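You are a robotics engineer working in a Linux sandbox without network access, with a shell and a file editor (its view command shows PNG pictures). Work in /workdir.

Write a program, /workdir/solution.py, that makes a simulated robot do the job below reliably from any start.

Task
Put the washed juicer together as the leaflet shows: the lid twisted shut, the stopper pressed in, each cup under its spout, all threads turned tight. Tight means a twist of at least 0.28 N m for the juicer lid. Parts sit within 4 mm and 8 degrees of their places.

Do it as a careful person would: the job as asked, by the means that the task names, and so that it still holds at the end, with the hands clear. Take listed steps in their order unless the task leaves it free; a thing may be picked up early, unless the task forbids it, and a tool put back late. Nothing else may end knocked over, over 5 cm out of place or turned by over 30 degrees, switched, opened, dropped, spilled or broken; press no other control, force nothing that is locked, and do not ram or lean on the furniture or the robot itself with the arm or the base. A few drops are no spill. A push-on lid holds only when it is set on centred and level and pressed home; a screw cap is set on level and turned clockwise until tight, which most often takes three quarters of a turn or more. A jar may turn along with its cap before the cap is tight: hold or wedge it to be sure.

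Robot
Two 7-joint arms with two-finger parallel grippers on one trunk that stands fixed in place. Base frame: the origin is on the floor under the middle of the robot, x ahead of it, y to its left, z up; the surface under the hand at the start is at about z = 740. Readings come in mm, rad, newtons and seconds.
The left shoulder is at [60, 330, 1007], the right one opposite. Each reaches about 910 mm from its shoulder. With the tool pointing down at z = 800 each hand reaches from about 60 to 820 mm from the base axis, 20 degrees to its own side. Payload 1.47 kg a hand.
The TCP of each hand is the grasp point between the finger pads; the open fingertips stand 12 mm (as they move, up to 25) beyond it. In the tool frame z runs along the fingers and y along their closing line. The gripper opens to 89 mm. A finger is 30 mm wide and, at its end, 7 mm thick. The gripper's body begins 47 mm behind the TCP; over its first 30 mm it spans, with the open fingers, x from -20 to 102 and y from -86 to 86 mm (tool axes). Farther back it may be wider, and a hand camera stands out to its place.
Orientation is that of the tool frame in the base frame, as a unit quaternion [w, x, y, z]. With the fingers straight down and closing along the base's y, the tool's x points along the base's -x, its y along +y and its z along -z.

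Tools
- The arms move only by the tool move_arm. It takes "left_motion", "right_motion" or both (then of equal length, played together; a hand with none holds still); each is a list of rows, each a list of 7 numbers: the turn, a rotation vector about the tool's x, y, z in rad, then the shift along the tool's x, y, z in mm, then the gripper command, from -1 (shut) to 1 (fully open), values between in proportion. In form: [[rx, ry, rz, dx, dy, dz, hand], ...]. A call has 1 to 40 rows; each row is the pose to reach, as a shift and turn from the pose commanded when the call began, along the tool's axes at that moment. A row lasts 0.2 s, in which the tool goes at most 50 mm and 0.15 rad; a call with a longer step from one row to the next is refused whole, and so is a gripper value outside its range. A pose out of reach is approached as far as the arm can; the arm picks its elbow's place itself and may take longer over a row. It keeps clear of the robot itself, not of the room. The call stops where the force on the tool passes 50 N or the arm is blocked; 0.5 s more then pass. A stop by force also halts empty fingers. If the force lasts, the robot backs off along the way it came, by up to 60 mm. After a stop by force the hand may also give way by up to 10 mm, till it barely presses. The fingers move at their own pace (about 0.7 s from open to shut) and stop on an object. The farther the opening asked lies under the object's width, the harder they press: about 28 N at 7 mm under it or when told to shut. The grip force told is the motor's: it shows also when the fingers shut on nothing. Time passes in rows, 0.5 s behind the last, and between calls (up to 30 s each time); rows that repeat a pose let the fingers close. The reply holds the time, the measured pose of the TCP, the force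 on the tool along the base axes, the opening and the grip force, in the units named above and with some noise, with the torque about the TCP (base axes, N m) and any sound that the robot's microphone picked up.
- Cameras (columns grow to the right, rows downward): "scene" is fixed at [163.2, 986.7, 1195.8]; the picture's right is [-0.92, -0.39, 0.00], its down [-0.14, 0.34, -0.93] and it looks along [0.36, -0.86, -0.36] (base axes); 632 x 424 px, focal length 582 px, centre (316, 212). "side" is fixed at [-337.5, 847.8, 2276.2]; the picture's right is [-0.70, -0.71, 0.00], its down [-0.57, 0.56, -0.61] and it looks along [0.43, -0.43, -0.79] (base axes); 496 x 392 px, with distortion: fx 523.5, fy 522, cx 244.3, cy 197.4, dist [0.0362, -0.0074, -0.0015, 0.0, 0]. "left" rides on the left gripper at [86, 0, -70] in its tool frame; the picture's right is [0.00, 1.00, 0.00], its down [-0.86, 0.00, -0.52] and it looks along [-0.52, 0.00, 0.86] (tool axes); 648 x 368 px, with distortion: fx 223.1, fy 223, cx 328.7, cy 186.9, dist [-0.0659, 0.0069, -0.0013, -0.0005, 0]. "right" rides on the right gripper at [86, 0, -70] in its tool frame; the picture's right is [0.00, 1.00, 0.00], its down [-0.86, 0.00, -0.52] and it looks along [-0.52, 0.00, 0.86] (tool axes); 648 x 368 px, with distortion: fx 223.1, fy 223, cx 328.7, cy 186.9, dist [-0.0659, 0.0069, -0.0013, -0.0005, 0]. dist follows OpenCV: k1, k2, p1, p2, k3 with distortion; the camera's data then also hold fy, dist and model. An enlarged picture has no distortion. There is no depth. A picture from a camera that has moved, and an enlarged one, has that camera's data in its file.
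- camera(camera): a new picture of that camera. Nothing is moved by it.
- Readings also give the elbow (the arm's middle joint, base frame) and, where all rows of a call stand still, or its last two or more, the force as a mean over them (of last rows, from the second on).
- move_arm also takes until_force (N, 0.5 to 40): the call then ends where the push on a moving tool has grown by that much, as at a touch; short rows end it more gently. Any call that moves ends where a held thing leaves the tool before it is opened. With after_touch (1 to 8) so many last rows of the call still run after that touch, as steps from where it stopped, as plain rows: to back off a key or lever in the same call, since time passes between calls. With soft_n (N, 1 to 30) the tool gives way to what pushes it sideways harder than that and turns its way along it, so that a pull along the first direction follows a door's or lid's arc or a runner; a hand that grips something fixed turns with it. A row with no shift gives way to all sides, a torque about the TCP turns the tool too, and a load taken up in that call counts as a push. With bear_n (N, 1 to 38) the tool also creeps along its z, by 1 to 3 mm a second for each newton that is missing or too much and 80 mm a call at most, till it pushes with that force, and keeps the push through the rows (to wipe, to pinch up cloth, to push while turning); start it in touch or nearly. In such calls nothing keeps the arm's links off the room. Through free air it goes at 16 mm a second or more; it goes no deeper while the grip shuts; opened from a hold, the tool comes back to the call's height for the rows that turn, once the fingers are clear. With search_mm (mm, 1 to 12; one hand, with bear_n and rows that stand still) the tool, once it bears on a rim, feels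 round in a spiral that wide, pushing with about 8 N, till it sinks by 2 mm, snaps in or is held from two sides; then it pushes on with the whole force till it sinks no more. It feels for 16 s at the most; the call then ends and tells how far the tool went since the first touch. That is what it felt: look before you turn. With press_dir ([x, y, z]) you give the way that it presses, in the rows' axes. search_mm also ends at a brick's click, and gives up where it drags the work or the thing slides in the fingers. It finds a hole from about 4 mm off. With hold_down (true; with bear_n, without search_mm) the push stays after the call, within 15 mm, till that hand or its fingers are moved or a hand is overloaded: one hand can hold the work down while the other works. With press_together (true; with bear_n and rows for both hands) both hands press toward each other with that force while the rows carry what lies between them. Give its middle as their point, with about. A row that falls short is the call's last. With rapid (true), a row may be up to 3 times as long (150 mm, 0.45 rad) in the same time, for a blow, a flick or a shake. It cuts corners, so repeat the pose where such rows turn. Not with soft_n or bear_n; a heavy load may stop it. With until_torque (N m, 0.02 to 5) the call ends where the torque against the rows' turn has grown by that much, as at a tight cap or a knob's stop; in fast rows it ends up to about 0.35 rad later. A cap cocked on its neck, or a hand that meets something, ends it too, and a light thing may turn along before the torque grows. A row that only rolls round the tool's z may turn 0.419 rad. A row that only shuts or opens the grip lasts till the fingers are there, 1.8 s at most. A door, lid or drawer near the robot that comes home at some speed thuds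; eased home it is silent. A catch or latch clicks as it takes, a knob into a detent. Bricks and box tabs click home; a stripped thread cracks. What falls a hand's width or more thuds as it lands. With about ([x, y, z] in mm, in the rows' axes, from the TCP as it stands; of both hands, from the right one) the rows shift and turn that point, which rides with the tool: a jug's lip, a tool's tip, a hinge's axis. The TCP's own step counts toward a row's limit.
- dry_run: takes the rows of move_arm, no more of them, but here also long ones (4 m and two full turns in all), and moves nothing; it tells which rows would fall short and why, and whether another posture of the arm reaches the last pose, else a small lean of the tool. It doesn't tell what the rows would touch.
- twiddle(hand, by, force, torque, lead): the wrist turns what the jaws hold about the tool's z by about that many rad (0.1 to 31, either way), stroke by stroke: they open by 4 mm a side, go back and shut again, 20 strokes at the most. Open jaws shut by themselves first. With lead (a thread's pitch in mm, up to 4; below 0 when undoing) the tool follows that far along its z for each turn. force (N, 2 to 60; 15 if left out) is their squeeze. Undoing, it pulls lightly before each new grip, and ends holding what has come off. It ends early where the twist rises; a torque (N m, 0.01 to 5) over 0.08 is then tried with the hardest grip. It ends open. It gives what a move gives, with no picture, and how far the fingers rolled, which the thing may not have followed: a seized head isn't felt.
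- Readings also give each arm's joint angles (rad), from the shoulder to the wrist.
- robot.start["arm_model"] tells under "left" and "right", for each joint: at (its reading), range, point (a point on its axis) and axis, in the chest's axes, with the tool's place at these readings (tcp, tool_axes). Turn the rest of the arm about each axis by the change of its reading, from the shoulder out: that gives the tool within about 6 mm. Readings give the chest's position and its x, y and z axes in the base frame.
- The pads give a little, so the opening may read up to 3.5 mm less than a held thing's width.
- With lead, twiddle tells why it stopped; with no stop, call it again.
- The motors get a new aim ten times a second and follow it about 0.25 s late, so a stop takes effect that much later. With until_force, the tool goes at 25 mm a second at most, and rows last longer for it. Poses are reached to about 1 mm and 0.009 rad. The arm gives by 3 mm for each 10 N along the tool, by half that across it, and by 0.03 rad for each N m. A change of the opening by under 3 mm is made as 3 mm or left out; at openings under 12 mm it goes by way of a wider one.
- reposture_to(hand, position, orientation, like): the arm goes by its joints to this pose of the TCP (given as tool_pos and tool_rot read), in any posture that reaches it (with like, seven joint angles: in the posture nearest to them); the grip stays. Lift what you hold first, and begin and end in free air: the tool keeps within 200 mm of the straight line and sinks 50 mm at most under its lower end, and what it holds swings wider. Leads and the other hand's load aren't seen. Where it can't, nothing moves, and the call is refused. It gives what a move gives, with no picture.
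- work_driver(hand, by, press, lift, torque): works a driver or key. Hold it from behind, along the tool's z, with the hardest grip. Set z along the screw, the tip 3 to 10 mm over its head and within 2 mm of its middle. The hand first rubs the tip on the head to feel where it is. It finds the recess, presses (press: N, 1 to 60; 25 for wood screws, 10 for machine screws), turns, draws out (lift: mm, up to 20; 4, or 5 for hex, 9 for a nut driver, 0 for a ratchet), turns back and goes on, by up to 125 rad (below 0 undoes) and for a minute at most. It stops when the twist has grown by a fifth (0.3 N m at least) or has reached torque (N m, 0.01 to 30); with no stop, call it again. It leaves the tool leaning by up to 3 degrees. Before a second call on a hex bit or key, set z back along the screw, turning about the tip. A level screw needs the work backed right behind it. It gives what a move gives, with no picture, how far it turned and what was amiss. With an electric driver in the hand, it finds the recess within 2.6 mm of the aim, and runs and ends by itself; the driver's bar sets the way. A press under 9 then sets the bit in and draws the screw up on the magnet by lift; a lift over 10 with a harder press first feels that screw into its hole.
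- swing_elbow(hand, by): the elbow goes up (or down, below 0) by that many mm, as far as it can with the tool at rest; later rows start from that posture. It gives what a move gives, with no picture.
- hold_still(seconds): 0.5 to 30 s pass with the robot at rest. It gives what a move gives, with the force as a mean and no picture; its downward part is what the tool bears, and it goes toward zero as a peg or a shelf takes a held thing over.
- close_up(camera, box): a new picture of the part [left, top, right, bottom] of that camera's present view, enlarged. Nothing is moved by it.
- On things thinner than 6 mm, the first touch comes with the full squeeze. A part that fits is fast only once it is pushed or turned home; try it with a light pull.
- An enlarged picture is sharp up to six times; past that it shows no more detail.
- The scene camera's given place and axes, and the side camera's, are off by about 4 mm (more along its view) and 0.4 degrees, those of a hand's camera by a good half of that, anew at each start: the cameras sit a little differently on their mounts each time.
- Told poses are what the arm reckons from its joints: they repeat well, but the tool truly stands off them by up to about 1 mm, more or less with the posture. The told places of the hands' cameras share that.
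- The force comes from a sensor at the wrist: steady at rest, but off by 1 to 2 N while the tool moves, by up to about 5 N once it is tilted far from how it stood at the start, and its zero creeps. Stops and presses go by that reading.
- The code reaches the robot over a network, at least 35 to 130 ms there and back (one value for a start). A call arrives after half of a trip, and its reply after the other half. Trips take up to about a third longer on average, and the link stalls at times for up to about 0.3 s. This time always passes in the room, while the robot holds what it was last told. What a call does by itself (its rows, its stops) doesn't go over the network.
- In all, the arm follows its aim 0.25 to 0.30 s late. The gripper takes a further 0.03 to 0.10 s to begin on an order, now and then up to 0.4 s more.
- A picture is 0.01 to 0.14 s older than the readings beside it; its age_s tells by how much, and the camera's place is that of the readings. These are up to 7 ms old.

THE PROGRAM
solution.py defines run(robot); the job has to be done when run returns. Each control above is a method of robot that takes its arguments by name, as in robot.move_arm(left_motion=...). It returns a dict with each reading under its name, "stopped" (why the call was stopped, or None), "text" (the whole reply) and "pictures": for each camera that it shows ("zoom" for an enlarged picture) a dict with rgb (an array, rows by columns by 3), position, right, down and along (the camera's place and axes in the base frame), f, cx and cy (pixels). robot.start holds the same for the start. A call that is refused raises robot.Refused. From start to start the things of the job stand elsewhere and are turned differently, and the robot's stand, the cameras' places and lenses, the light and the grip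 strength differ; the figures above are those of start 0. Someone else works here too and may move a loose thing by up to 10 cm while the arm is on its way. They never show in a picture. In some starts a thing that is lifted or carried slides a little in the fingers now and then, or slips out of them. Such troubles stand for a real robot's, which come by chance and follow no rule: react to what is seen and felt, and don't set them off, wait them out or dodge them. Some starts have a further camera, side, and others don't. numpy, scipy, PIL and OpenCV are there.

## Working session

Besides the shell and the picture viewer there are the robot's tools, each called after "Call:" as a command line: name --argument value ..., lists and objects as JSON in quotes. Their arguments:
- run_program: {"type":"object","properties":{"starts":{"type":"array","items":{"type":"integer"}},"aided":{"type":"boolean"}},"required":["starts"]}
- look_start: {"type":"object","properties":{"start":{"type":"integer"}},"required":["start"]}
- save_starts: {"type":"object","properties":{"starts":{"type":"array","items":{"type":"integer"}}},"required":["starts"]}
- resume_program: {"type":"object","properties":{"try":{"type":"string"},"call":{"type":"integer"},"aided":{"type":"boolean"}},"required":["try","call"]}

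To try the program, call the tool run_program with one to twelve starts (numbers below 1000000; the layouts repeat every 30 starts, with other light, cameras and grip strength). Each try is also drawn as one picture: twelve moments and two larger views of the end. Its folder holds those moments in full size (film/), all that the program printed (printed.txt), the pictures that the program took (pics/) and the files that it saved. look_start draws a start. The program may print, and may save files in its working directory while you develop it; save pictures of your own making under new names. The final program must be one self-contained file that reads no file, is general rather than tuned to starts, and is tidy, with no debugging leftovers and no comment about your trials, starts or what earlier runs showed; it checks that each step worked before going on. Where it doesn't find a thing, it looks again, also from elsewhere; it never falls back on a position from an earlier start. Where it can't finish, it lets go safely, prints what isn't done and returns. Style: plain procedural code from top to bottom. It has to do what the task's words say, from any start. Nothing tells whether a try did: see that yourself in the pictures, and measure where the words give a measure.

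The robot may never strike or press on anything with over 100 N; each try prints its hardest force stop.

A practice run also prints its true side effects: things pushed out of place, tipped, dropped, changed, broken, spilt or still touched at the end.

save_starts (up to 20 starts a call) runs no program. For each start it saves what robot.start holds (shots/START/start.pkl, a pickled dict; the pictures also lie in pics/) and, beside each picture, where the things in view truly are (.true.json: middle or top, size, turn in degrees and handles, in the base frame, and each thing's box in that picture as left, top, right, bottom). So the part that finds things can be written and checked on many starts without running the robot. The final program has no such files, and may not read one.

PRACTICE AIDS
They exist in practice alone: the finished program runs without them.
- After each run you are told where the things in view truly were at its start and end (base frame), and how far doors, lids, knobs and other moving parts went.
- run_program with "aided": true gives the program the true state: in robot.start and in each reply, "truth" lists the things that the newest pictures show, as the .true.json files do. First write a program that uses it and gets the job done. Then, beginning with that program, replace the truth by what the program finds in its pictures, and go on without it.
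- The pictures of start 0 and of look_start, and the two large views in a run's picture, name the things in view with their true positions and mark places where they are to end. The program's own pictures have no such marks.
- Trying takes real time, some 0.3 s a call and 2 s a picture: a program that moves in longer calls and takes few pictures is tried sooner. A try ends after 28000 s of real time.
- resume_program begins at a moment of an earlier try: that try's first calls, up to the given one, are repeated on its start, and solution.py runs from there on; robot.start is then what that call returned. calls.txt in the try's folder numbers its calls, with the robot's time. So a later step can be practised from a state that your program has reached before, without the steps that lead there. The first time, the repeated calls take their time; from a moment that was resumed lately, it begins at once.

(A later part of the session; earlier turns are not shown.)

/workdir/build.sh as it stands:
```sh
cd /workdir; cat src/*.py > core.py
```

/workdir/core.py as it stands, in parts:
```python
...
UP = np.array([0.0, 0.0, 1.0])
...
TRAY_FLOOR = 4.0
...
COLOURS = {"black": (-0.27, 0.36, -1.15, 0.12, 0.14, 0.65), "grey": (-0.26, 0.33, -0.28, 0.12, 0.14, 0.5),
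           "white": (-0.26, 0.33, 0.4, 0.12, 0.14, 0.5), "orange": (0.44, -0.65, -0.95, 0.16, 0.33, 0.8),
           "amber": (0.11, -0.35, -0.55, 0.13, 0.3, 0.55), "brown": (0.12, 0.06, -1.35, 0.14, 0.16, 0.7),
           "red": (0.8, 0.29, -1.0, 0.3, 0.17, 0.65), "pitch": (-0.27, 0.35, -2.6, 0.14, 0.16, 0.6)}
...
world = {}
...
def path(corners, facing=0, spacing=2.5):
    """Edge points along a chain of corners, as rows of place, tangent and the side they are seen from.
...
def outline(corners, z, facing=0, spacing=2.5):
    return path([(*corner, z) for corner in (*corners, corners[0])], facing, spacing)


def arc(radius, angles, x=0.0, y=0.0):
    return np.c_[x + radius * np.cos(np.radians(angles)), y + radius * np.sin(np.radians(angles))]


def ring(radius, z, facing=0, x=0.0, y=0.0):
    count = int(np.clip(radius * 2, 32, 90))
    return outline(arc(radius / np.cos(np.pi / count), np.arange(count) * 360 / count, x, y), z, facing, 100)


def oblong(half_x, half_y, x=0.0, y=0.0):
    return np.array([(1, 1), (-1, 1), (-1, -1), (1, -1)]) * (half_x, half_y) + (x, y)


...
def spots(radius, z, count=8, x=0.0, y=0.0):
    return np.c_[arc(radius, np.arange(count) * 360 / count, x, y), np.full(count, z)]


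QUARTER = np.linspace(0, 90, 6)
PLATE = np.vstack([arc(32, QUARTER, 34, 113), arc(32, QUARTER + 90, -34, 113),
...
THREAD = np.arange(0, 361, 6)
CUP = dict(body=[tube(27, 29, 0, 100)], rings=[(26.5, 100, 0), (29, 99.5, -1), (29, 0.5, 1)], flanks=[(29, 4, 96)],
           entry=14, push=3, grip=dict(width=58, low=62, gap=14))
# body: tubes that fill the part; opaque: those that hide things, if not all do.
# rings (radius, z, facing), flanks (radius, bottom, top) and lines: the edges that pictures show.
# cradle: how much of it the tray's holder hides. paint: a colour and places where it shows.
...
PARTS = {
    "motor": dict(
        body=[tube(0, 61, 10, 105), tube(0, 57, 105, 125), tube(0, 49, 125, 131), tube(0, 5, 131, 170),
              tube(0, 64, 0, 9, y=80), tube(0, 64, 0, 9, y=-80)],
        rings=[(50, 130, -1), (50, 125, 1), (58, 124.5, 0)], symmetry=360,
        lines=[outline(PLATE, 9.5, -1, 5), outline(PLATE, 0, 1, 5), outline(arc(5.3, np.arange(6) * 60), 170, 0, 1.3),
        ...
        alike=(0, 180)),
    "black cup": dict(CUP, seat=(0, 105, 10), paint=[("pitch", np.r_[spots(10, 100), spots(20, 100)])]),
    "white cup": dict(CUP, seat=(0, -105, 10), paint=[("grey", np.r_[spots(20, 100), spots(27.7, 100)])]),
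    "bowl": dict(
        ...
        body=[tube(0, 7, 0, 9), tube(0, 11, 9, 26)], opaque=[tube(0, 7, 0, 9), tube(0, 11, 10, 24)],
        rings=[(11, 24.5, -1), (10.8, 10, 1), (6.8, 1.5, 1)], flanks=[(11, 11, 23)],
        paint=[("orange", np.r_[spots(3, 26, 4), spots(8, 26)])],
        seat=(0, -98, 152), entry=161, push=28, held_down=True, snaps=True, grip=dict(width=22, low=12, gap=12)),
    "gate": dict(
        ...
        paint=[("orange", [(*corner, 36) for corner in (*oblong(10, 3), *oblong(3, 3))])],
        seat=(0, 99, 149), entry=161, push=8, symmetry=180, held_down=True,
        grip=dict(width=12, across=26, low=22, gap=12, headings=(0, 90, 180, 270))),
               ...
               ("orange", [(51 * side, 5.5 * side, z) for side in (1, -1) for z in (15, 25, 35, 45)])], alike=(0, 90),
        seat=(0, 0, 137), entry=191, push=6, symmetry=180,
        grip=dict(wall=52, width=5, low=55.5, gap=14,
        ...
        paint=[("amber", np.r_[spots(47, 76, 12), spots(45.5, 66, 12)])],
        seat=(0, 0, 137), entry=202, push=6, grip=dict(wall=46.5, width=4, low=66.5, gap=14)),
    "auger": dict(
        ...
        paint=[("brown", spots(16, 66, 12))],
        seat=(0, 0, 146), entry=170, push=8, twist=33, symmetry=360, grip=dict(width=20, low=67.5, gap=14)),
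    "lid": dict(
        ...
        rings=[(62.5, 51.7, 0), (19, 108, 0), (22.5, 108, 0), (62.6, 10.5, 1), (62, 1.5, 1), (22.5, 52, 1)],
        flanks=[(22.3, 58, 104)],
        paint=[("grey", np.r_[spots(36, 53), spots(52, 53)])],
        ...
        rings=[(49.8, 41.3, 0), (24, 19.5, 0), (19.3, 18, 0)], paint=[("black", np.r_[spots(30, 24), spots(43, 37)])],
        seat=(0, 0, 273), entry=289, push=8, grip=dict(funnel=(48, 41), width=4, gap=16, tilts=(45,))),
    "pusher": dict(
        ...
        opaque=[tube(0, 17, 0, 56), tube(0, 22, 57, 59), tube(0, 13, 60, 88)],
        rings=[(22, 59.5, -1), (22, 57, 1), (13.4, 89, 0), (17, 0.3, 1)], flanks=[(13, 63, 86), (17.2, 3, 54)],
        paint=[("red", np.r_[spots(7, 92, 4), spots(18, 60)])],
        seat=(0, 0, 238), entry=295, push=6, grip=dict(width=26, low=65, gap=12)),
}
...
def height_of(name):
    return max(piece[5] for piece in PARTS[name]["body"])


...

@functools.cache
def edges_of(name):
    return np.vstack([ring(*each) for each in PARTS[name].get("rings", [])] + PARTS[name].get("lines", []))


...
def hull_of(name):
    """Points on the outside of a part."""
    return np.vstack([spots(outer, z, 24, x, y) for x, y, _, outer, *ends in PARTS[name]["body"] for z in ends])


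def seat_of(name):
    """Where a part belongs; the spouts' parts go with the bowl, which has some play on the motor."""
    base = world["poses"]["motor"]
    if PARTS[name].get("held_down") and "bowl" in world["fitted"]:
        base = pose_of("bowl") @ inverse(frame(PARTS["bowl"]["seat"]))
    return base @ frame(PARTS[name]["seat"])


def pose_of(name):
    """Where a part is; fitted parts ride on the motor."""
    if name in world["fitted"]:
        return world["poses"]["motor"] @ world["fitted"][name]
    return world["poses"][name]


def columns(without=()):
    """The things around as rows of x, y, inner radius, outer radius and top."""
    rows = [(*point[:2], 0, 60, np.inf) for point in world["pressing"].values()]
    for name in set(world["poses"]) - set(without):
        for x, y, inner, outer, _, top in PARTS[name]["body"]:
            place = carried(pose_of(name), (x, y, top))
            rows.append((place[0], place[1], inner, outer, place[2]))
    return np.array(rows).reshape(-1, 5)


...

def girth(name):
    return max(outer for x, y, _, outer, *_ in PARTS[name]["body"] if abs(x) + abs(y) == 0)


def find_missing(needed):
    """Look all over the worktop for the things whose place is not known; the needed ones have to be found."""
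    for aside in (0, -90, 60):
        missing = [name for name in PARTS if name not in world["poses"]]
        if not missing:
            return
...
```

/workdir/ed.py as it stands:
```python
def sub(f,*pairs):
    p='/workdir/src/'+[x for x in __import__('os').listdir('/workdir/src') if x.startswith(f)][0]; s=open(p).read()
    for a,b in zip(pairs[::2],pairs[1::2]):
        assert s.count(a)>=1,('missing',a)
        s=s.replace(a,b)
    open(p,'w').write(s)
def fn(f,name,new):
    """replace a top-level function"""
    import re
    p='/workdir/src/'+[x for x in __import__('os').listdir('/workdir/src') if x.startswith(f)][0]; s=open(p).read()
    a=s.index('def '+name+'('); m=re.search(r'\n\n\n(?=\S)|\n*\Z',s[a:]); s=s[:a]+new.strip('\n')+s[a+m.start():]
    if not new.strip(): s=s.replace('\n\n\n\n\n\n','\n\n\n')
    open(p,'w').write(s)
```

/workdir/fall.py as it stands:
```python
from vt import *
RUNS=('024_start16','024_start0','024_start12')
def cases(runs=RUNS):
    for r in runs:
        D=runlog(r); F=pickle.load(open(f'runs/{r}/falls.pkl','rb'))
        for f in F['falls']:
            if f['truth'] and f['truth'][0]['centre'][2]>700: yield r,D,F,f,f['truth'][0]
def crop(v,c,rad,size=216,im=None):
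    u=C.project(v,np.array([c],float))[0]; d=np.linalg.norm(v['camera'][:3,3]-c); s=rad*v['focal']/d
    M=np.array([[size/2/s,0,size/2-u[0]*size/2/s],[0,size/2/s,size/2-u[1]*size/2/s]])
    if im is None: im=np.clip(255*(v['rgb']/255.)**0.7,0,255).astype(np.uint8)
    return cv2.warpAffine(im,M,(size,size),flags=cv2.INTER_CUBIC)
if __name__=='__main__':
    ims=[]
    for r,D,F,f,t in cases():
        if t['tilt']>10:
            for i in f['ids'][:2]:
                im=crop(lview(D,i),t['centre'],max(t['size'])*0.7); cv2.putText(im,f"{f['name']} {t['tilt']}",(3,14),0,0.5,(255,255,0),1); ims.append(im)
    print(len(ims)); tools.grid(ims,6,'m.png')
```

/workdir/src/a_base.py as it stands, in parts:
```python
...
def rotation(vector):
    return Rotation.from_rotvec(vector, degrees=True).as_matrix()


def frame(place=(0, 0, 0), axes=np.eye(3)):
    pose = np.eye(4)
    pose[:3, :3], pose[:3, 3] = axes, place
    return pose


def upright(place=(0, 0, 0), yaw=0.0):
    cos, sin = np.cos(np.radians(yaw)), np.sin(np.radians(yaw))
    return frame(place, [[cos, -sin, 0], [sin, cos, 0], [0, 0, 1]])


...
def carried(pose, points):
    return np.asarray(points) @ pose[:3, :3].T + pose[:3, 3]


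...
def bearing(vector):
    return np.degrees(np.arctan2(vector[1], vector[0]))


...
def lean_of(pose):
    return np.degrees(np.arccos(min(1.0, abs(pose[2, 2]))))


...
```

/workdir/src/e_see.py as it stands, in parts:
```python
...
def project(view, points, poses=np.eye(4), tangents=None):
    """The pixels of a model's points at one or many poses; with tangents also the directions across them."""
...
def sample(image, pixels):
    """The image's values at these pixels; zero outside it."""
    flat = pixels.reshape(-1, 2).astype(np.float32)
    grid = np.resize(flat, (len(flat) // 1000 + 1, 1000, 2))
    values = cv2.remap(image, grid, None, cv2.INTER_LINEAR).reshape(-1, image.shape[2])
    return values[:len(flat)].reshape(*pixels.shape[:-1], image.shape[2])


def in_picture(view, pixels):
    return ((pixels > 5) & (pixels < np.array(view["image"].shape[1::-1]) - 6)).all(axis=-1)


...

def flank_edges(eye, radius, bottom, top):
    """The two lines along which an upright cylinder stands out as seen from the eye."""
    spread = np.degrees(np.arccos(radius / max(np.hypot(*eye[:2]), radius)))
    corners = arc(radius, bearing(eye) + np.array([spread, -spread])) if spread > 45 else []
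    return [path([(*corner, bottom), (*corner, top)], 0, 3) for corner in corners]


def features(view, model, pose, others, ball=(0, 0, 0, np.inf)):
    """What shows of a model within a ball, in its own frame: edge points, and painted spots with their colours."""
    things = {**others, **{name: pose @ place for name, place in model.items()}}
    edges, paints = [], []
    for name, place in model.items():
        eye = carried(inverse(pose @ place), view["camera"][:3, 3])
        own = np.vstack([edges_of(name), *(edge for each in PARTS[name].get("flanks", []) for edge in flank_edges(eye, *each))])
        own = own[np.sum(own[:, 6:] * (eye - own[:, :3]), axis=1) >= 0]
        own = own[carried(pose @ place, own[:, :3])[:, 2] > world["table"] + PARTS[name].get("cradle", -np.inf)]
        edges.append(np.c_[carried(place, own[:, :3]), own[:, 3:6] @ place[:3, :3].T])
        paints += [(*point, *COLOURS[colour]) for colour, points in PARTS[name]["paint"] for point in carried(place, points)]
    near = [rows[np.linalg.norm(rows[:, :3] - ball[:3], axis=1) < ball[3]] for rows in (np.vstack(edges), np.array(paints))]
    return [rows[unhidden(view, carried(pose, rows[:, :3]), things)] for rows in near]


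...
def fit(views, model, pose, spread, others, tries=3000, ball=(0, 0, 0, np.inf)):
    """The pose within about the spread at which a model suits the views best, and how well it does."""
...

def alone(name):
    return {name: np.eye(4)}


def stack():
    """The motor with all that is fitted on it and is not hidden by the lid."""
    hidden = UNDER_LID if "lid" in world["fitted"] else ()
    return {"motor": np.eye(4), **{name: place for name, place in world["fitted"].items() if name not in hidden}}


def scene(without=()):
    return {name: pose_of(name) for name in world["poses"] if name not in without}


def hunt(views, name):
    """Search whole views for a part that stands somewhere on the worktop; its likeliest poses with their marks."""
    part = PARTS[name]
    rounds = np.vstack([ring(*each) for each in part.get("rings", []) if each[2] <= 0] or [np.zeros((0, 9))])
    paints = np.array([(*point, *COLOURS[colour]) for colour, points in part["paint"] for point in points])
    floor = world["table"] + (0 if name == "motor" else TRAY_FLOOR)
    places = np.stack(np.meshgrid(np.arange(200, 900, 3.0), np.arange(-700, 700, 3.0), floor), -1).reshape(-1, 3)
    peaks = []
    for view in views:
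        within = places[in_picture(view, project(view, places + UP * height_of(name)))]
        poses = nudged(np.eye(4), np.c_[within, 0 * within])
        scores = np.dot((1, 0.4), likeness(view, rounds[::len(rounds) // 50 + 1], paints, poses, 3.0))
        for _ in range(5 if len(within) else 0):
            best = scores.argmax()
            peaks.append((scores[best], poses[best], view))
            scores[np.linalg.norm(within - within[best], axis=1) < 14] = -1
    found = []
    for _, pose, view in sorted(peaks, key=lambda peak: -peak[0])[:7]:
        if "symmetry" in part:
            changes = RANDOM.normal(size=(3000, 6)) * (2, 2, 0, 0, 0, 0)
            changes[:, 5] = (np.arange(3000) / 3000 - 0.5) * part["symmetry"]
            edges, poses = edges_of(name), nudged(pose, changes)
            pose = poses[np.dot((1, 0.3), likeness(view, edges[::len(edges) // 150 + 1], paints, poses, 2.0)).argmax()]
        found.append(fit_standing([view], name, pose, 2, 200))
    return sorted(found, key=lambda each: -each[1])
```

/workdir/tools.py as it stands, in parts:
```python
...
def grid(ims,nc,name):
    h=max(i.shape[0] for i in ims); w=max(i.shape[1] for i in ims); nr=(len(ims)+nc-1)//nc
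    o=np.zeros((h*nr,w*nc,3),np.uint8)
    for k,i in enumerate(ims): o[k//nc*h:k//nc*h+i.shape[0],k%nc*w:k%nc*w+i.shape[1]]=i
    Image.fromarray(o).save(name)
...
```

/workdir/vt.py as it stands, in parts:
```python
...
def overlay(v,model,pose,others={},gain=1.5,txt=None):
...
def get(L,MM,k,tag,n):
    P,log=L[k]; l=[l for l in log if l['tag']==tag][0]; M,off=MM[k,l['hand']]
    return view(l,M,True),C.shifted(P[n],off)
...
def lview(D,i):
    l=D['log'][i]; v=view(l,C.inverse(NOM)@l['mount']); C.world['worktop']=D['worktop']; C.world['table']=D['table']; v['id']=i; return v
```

View /workdir/m.png

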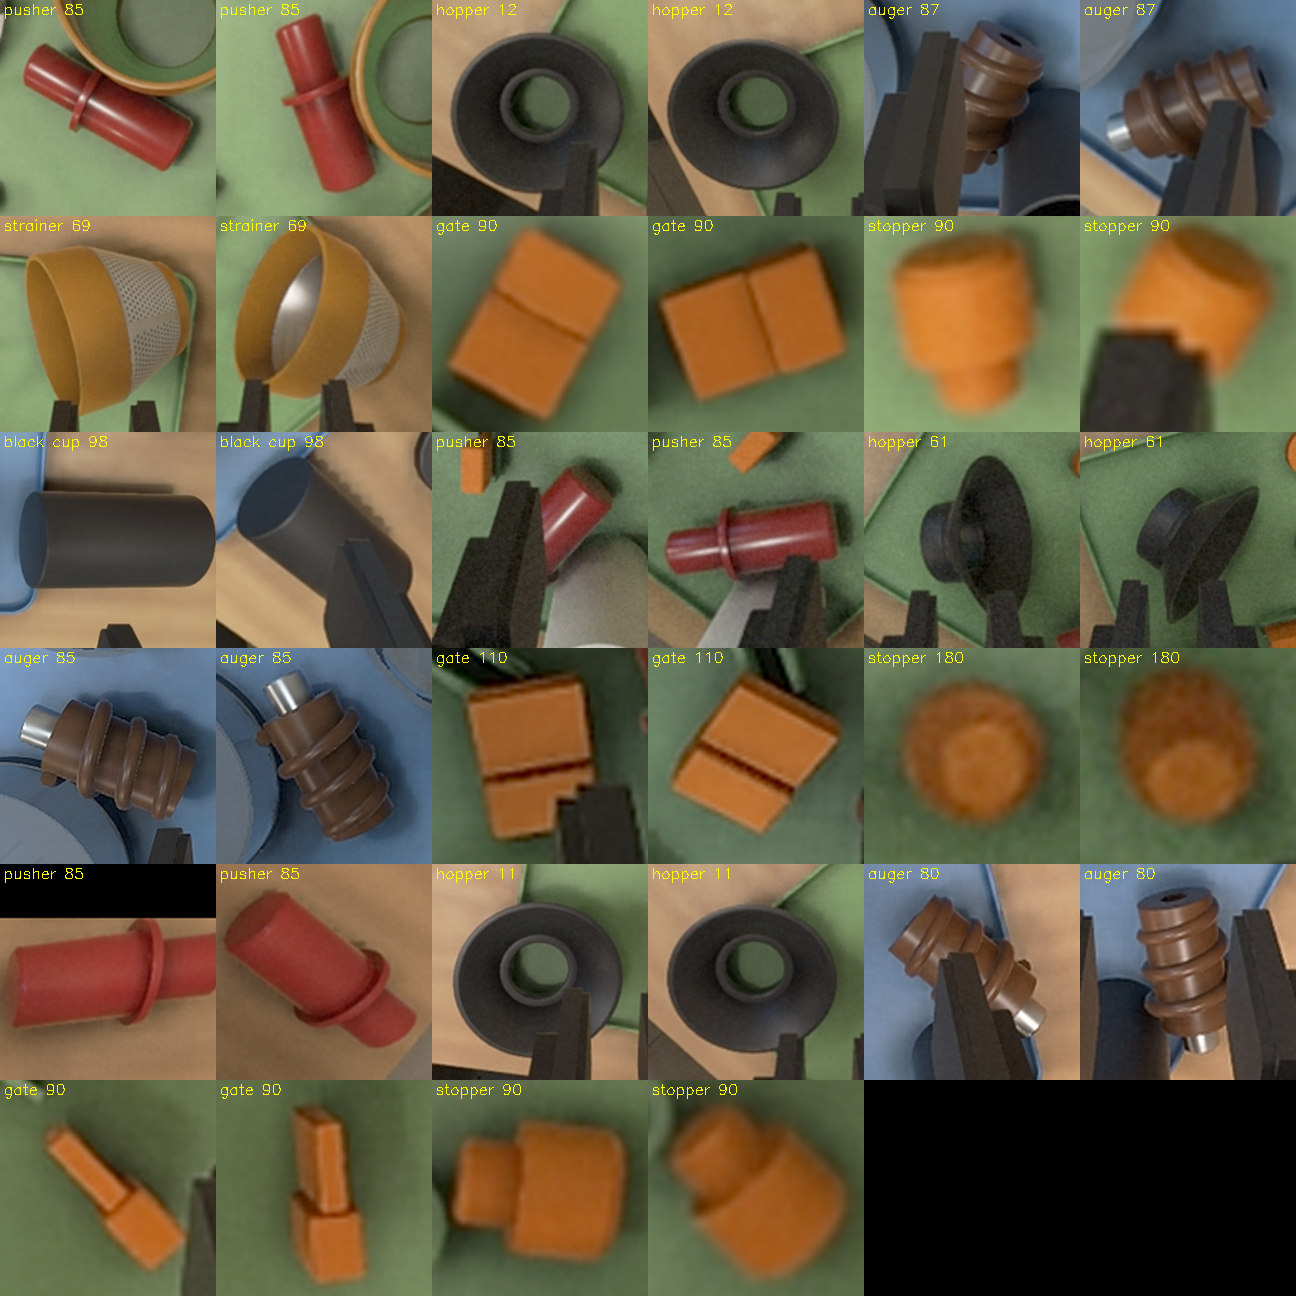

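```bash
cd /workdir; cp -r src src_v1; cat > e2.py <<'EOF'
from ed import *
sub('b','''QUARTER = ''','''def box(half_x, half_y, bottom, top):
    corners = oblong(half_x, half_y)
    return [*(outline(corners, z, 0, 1.5) for z in (bottom, top)), *(path([(*at, bottom), (*at, top)], 0, 1.5) for at in corners)]


def on_its_side(tilt, colour, painted, *profile):
    """How a round part with this profile of radii and heights looks when it has toppled, and at what tilt it rests."""
    radii, heights = np.transpose(profile)
    return dict(rests=[(tilt, 0)], rings=[(*corner, 0) for corner in profile], lines=[],
                flanks=[(*low, *high) for low, high in itertools.pairwise(profile) if high[1] > low[1] + 5],
                paint=[(colour, np.vstack([spots(np.interp(z, heights, radii), z, 12) for z in painted]))])


QUARTER = ''',
'flanks=[(29, 4, 96)]','flanks=[(29, 4, 29, 96)]','flanks=[(11, 11, 23)]','flanks=[(11, 11, 11, 23)]','flanks=[(22.3, 58, 104)]','flanks=[(22.3, 58, 22.3, 104)]',
'flanks=[(13, 63, 86), (17.2, 3, 54)],','\n        flanks=[(13, 63, 13, 86), (17.2, 3, 17.2, 54)],',
'flanks (radius, bottom, top) and lines','flanks (two corners of the profile) and lines',
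'''paint=[("pitch", np.r_[spots(10, 100), spots(20, 100)])]),''','''paint=[("pitch", np.r_[spots(10, 100), spots(20, 100)])],
                      fallen=on_its_side(90, "black", (20, 50, 80), (29, 0.5), (29, 99.5))),''',
'''paint=[("grey", np.r_[spots(20, 100), spots(27.7, 100)])]),''','''paint=[("grey", np.r_[spots(20, 100), spots(27.7, 100)])],
                      fallen=on_its_side(90, "white", (20, 50, 80), (29, 0.5), (29, 99.5))),''',
'''        seat=(0, -98, 152)''','''        fallen=on_its_side(90, "orange", (14, 20), (6.8, 0.5), (6.8, 9), (11, 9.5), (11, 25.3)),
        seat=(0, -98, 152)''',
'''        seat=(0, 99, 149)''','''        fallen=dict(rests=[(90, 0), (90, 90)], lines=box(12.8, 5.8, 22.3, 35.7) + box(12.8, 2.8, 0.3, 22), cradle=-np.inf,
                    paint=[("orange", [(*at, z) for z in (26, 32) for at in (*oblong(7, 6), *oblong(13, 2))])]),
        seat=(0, 99, 149)''',
'''        seat=(0, 0, 137), entry=191''','''        fallen=dict(rests=[(90, 0)], lines=[], paint=[("white", np.r_[spots(54, 60, 24), spots(54, 2, 24)])]),
        seat=(0, 0, 137), entry=191''',
'''        seat=(0, 0, 137), entry=202''','''        fallen=on_its_side(69, "amber", (53, 68), (31, 0), (33, 7.5), (47, 45.9), (48.5, 46), (48.5, 76)),
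        seat=(0, 0, 137), entry=202''',
'''        seat=(0, 0, 146)''','''        fallen=on_its_side(86, "brown", (10, 25, 40, 55), (19, 0.5), (19, 66), (10, 66.1), (10, 80.5)),
        seat=(0, 0, 146)''',
'''        seat=(0, 0, 273)''','''        fallen=on_its_side(61, "black", (8, 30, 38), (26.5, 0), (26.5, 17), (49.8, 41.3)),
        seat=(0, 0, 273)''',
'''        seat=(0, 0, 238)''','''        fallen=on_its_side(85, "red", (15, 40, 75), (17.1, 0.5), (17.1, 56), (22, 57), (22, 59.5), (13, 60), (13, 91)),
        seat=(0, 0, 238)''',
'''@functools.cache
def edges_of(name):
    return np.vstack([ring(*each) for each in PARTS[name].get("rings", [])] + PARTS[name].get("lines", []))
''','''def looks_of(name, fallen):
    return {**PARTS[name], **PARTS[name].get("fallen", {})} if fallen else PARTS[name]


@functools.cache
def edges_of(name, fallen=False):
    looks = looks_of(name, fallen)
    return np.vstack([ring(*each) for each in looks.get("rings", [])] + looks.get("lines", []))
''',
'''def seat_of(name):''','''def middle_of(name, pose):
    return carried(pose, UP * height_of(name) / 2)


def lowest(name, pose):
    return carried(pose, hull_of(name))[:, 2].min()


def toppled(pose):
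    return pose[2, 2] < 0.8


def seat_of(name):''',
'''        for x, y, inner, outer, _, top in PARTS[name]["body"]:
            place = carried(pose_of(name), (x, y, top))
            rows.append((place[0], place[1], inner, outer, place[2]))
''','''        pose = pose_of(name)
        for x, y, inner, outer, bottom, top in PARTS[name]["body"]:
            rise = outer * np.sin(np.radians(lean_of(pose)))
            for z in (bottom, (bottom + top) / 2, top) if toppled(pose) else (top,):
                place = carried(pose, (x, y, z))
                rows.append((place[0], place[1], inner * (not toppled(pose)), outer, place[2] + rise))
''')
fn('e','flank_edges','''
def flank_edges(eye, low_radius, bottom, high_radius, top):
    """The two lines along which an upright cylinder or cone stands out as seen from the eye."""
    radius = low_radius + (high_radius - low_radius) * (eye[2] - bottom) / (top - bottom)
    spread = np.degrees(np.arccos(np.clip(radius / np.hypot(*eye[:2]), -1, 1)))
    angles = bearing(eye) + np.array([spread, -spread]) if 45 < spread < 150 else []
    return [path([(*arc(low_radius, angle)[0], bottom), (*arc(high_radius, angle)[0], top)], 0, 3) for angle in angles]
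''')
sub('e','''        own = np.vstack([edges_of(name), *(edge for each in PARTS[name].get("flanks", []) for edge in flank_edges(eye, *each))])
''','''        looks = looks_of(name, name in world["fallen"])
        flanks = [edge for each in looks.get("flanks", []) for edge in flank_edges(eye, *each)]
        own = np.vstack([edges_of(name, name in world["fallen"]), *flanks])
''','world["table"] + PARTS[name].get("cradle"','world["table"] + looks.get("cradle"','for colour, points in PARTS[name]["paint"] for point in carried','for colour, points in looks["paint"] for point in carried',
'''def alone(name):''','''def resting(name, tilt, roll):
    """A part's pose at this tilt and roll with its middle at the origin, and how high that lies over the floor."""
    pose = frame(axes=rotation([0, tilt, 0])) @ upright(-UP * height_of(name) / 2, roll)
    return pose, -lowest(name, pose)


def fit_fallen(views, name, place, reach, tries):
    """Fit a part near a place, trying each way that it may lie or lean there."""
    part, found = PARTS[name], []
    ways = [(0, 0, heading) for heading in range(0, part.get("symmetry", 30), 30)]
    ways += [(*rest, heading) for rest in part.get("fallen", {}).get("rests", []) for heading in range(0, 360, 30)]
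    for tilt, roll, heading in ways:
        pose, height = resting(name, tilt, roll)
        round_part = "symmetry" not in part or "profile" in part
        spread = (reach, reach, 3, *((3, 5, 10) if tilt else (6, 6, 10 * ("symmetry" in part))))
        start = upright((*place[:2], world["table"] + TRAY_FLOOR + height + 1), heading)
        middle, mark = fit(views, {name: pose}, start, spread, scene(without=[name]), tries)
        found.append((middle @ pose, mark))
    return max(found, key=lambda each: each[1])


def alone(name):''')
open('/workdir/src/e_see.py','a').write('''def hunt_fallen(views, name):
    """Search whole views for a part that may have toppled, where its colour shows; its likeliest poses with their marks."""
    colour = np.array(COLOURS[looks_of(name, True)["paint"][0][0]])
    places = worktop_places(world["table"] + min(girth(name), height_of(name)), 4.0)
    things = columns()
    away = np.hypot(places[:, :1] - things[:, 0], places[:, 1:2] - things[:, 1])
    places = places[((away > things[:, 3]) | (away < things[:, 2])).all(axis=1)]
    peaks = []
    for view in views:
        within = places[in_picture(view, project(view, places))]
        patches = project(view, within[:, None] + spots(girth(name) / 2, 0))
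        off = sample(view["colours"], patches) - world["worktop"][view["hand"]] - colour[:3]
        scores = np.exp(-0.5 * ((off / colour[3:]) ** 2).sum(axis=2)).mean(axis=1)
        scores *= np.exp(-np.linalg.norm(within - world["last seen"][name], axis=1) / 200)
        for _ in range(8 if len(within) else 0):
            best = scores.argmax()
            peaks.append((scores[best], within[best], view))
            scores[np.linalg.norm(within - within[best], axis=1) < 0.4 * height_of(name) + 8] = 0
    peaks.sort(key=lambda peak: -peak[0])
    found = [fit_fallen([view], name, place, 2 + height_of(name) / 8, 300) for _, place, view in peaks[:12]]
    return sorted(found, key=lambda each: -each[1])


''')
sub('e','''    floor = world["table"] + (0 if name == "motor" else TRAY_FLOOR)
    places = np.stack(np.meshgrid(np.arange(200, 900, 3.0), np.arange(-700, 700, 3.0), floor), -1).reshape(-1, 3)
''','''    places = worktop_places(floor_under(name), 3.0)
''','''def hunt(views, name):''','''def worktop_places(z, spacing):
    return np.stack(np.meshgrid(np.arange(200, 900, spacing), np.arange(-700, 700, spacing), z), -1).reshape(-1, 3)


def hunt(views, name):''','''        round_part = "symmetry" not in part or "profile" in part
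''','')
fn('f','girth','')
sub('f','world["table"] + (0 if name == "motor" else TRAY_FLOOR)','floor_under(name)')
sub('b','''def looks_of(''','''def girth(name):
    return max(outer for x, y, _, outer, *_ in PARTS[name]["body"] if abs(x) + abs(y) == 0)


def floor_under(name):
    return world["table"] + (0 if name == "motor" else TRAY_FLOOR)


def looks_of(''')
EOF
python e2.py; sh build.sh; cat > t11.py <<'EOF'
from fall import *
import sys, truthlib
W=C.world; ims=[]
for r,D,F,f,t in cases():
    n=f['name']
    if len(sys.argv)>1 and n.split()[0] not in sys.argv[1:]: continue
    if t['tilt']<2 and len(sys.argv)<2: continue
    vs=[lview(D,i) for i in f['ids']]; W.update(poses={},fitted={},pressing={},fallen={n})
    t0=time.time(); P,m=C.fit_fallen(vs,n,np.array(t['centre'])+(3,-3,0),5,1500); t1=time.time()-t0
    print(r[4:],n,'true tilt',t['tilt'],'fit %.0f mark %.2f'%(np.degrees(np.arccos(P[2,2])),m),'err',C.middle_of(n,P)-t['centre'],'low %.1f'%C.lowest(n,P),'%.1fs'%t1)
    ims.append(crop(vs[1],t['centre'],max(t['size'])*0.7,im=overlay(vs[1],C.alone(n),P)))
tools.grid(ims,6,'m.png')
EOF
python t11.py
```

```text
start16 pusher true tilt 85 fit 83 mark 0.25 err [1.23 0.44 0.24] low 742.5 2.0s
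start16 hopper true tilt 12 fit 12 mark 0.64 err [-0.6  -1.37 -3.77] low 740.3 2.0s
start16 auger true tilt 87 fit 88 mark 0.25 err [1.78 0.01 1.41] low 744.1 2.7s
start16 strainer true tilt 69 fit 70 mark 0.65 err [ 0.41 -0.01 -0.17] low 739.9 2.2s
start16 gate true tilt 90 fit 92 mark 0.43 err [1.24 1.28 2.06] low 745.4 4.0s
start16 stopper true tilt 90 fit 3 mark 0.44 err [4.27 3.42 1.12] low 742.8 1.4s
start16 bowl true tilt 4 fit 3 mark 0.52 err [-0.88  1.09 -0.23] low 744.8 2.4s
start16 black cup true tilt 98 fit 97 mark 0.62 err [-1.21 -1.95 -3.19] low 737.2 2.0s
start0 pusher true tilt 85 fit 86 mark 0.34 err [ 0.03 -0.32 -0.21] low 743.6 1.8s
start0 hopper true tilt 61 fit 61 mark 0.52 err [-0.19  0.    0.15] low 740.2 2.0s
start0 auger true tilt 85 fit 84 mark 0.30 err [ 0.83  0.62 -0.12] low 739.8 2.9s
start0 gate true tilt 110 fit 87 mark 0.38 err [0.3  1.54 1.04] low 749.8 3.6s
start0 stopper true tilt 180 fit 7 mark 0.33 err [ 0.81  0.9  -3.17] low 740.1 1.4s
start0 bowl true tilt 2 fit 1 mark 0.53 err [-0.11  1.2  -1.06] low 743.5 2.2s
start12 pusher true tilt 85 fit 85 mark 0.52 err [-1.1  -1.12 -3.02] low 736.7 1.5s
start12 hopper true tilt 11 fit 11 mark 0.67 err [-2.45 -0.35 -5.41] low 739.0 1.4s
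start12 lid true tilt 4 fit 4 mark 0.49 err [-1.22 -0.29 -2.08] low 742.0 0.2s
start12 auger true tilt 80 fit 81 mark 0.30 err [1.08 0.68 1.04] low 742.2 2.2s
start12 cage true tilt 3 fit 3 mark 0.76 err [-0.58  1.68 -2.31] low 747.7 1.9s
start12 gate true tilt 90 fit 91 mark 0.33 err [-0.01  0.19 -1.71] low 742.1 3.1s
start12 stopper true tilt 90 fit 8 mark 0.33 err [ 0.01  0.2  -0.8 ] low 740.4 1.2s
start12 bowl true tilt 2 fit 2 mark 0.54 err [ 0.22  0.44 -1.46] low 742.6 1.7s
```

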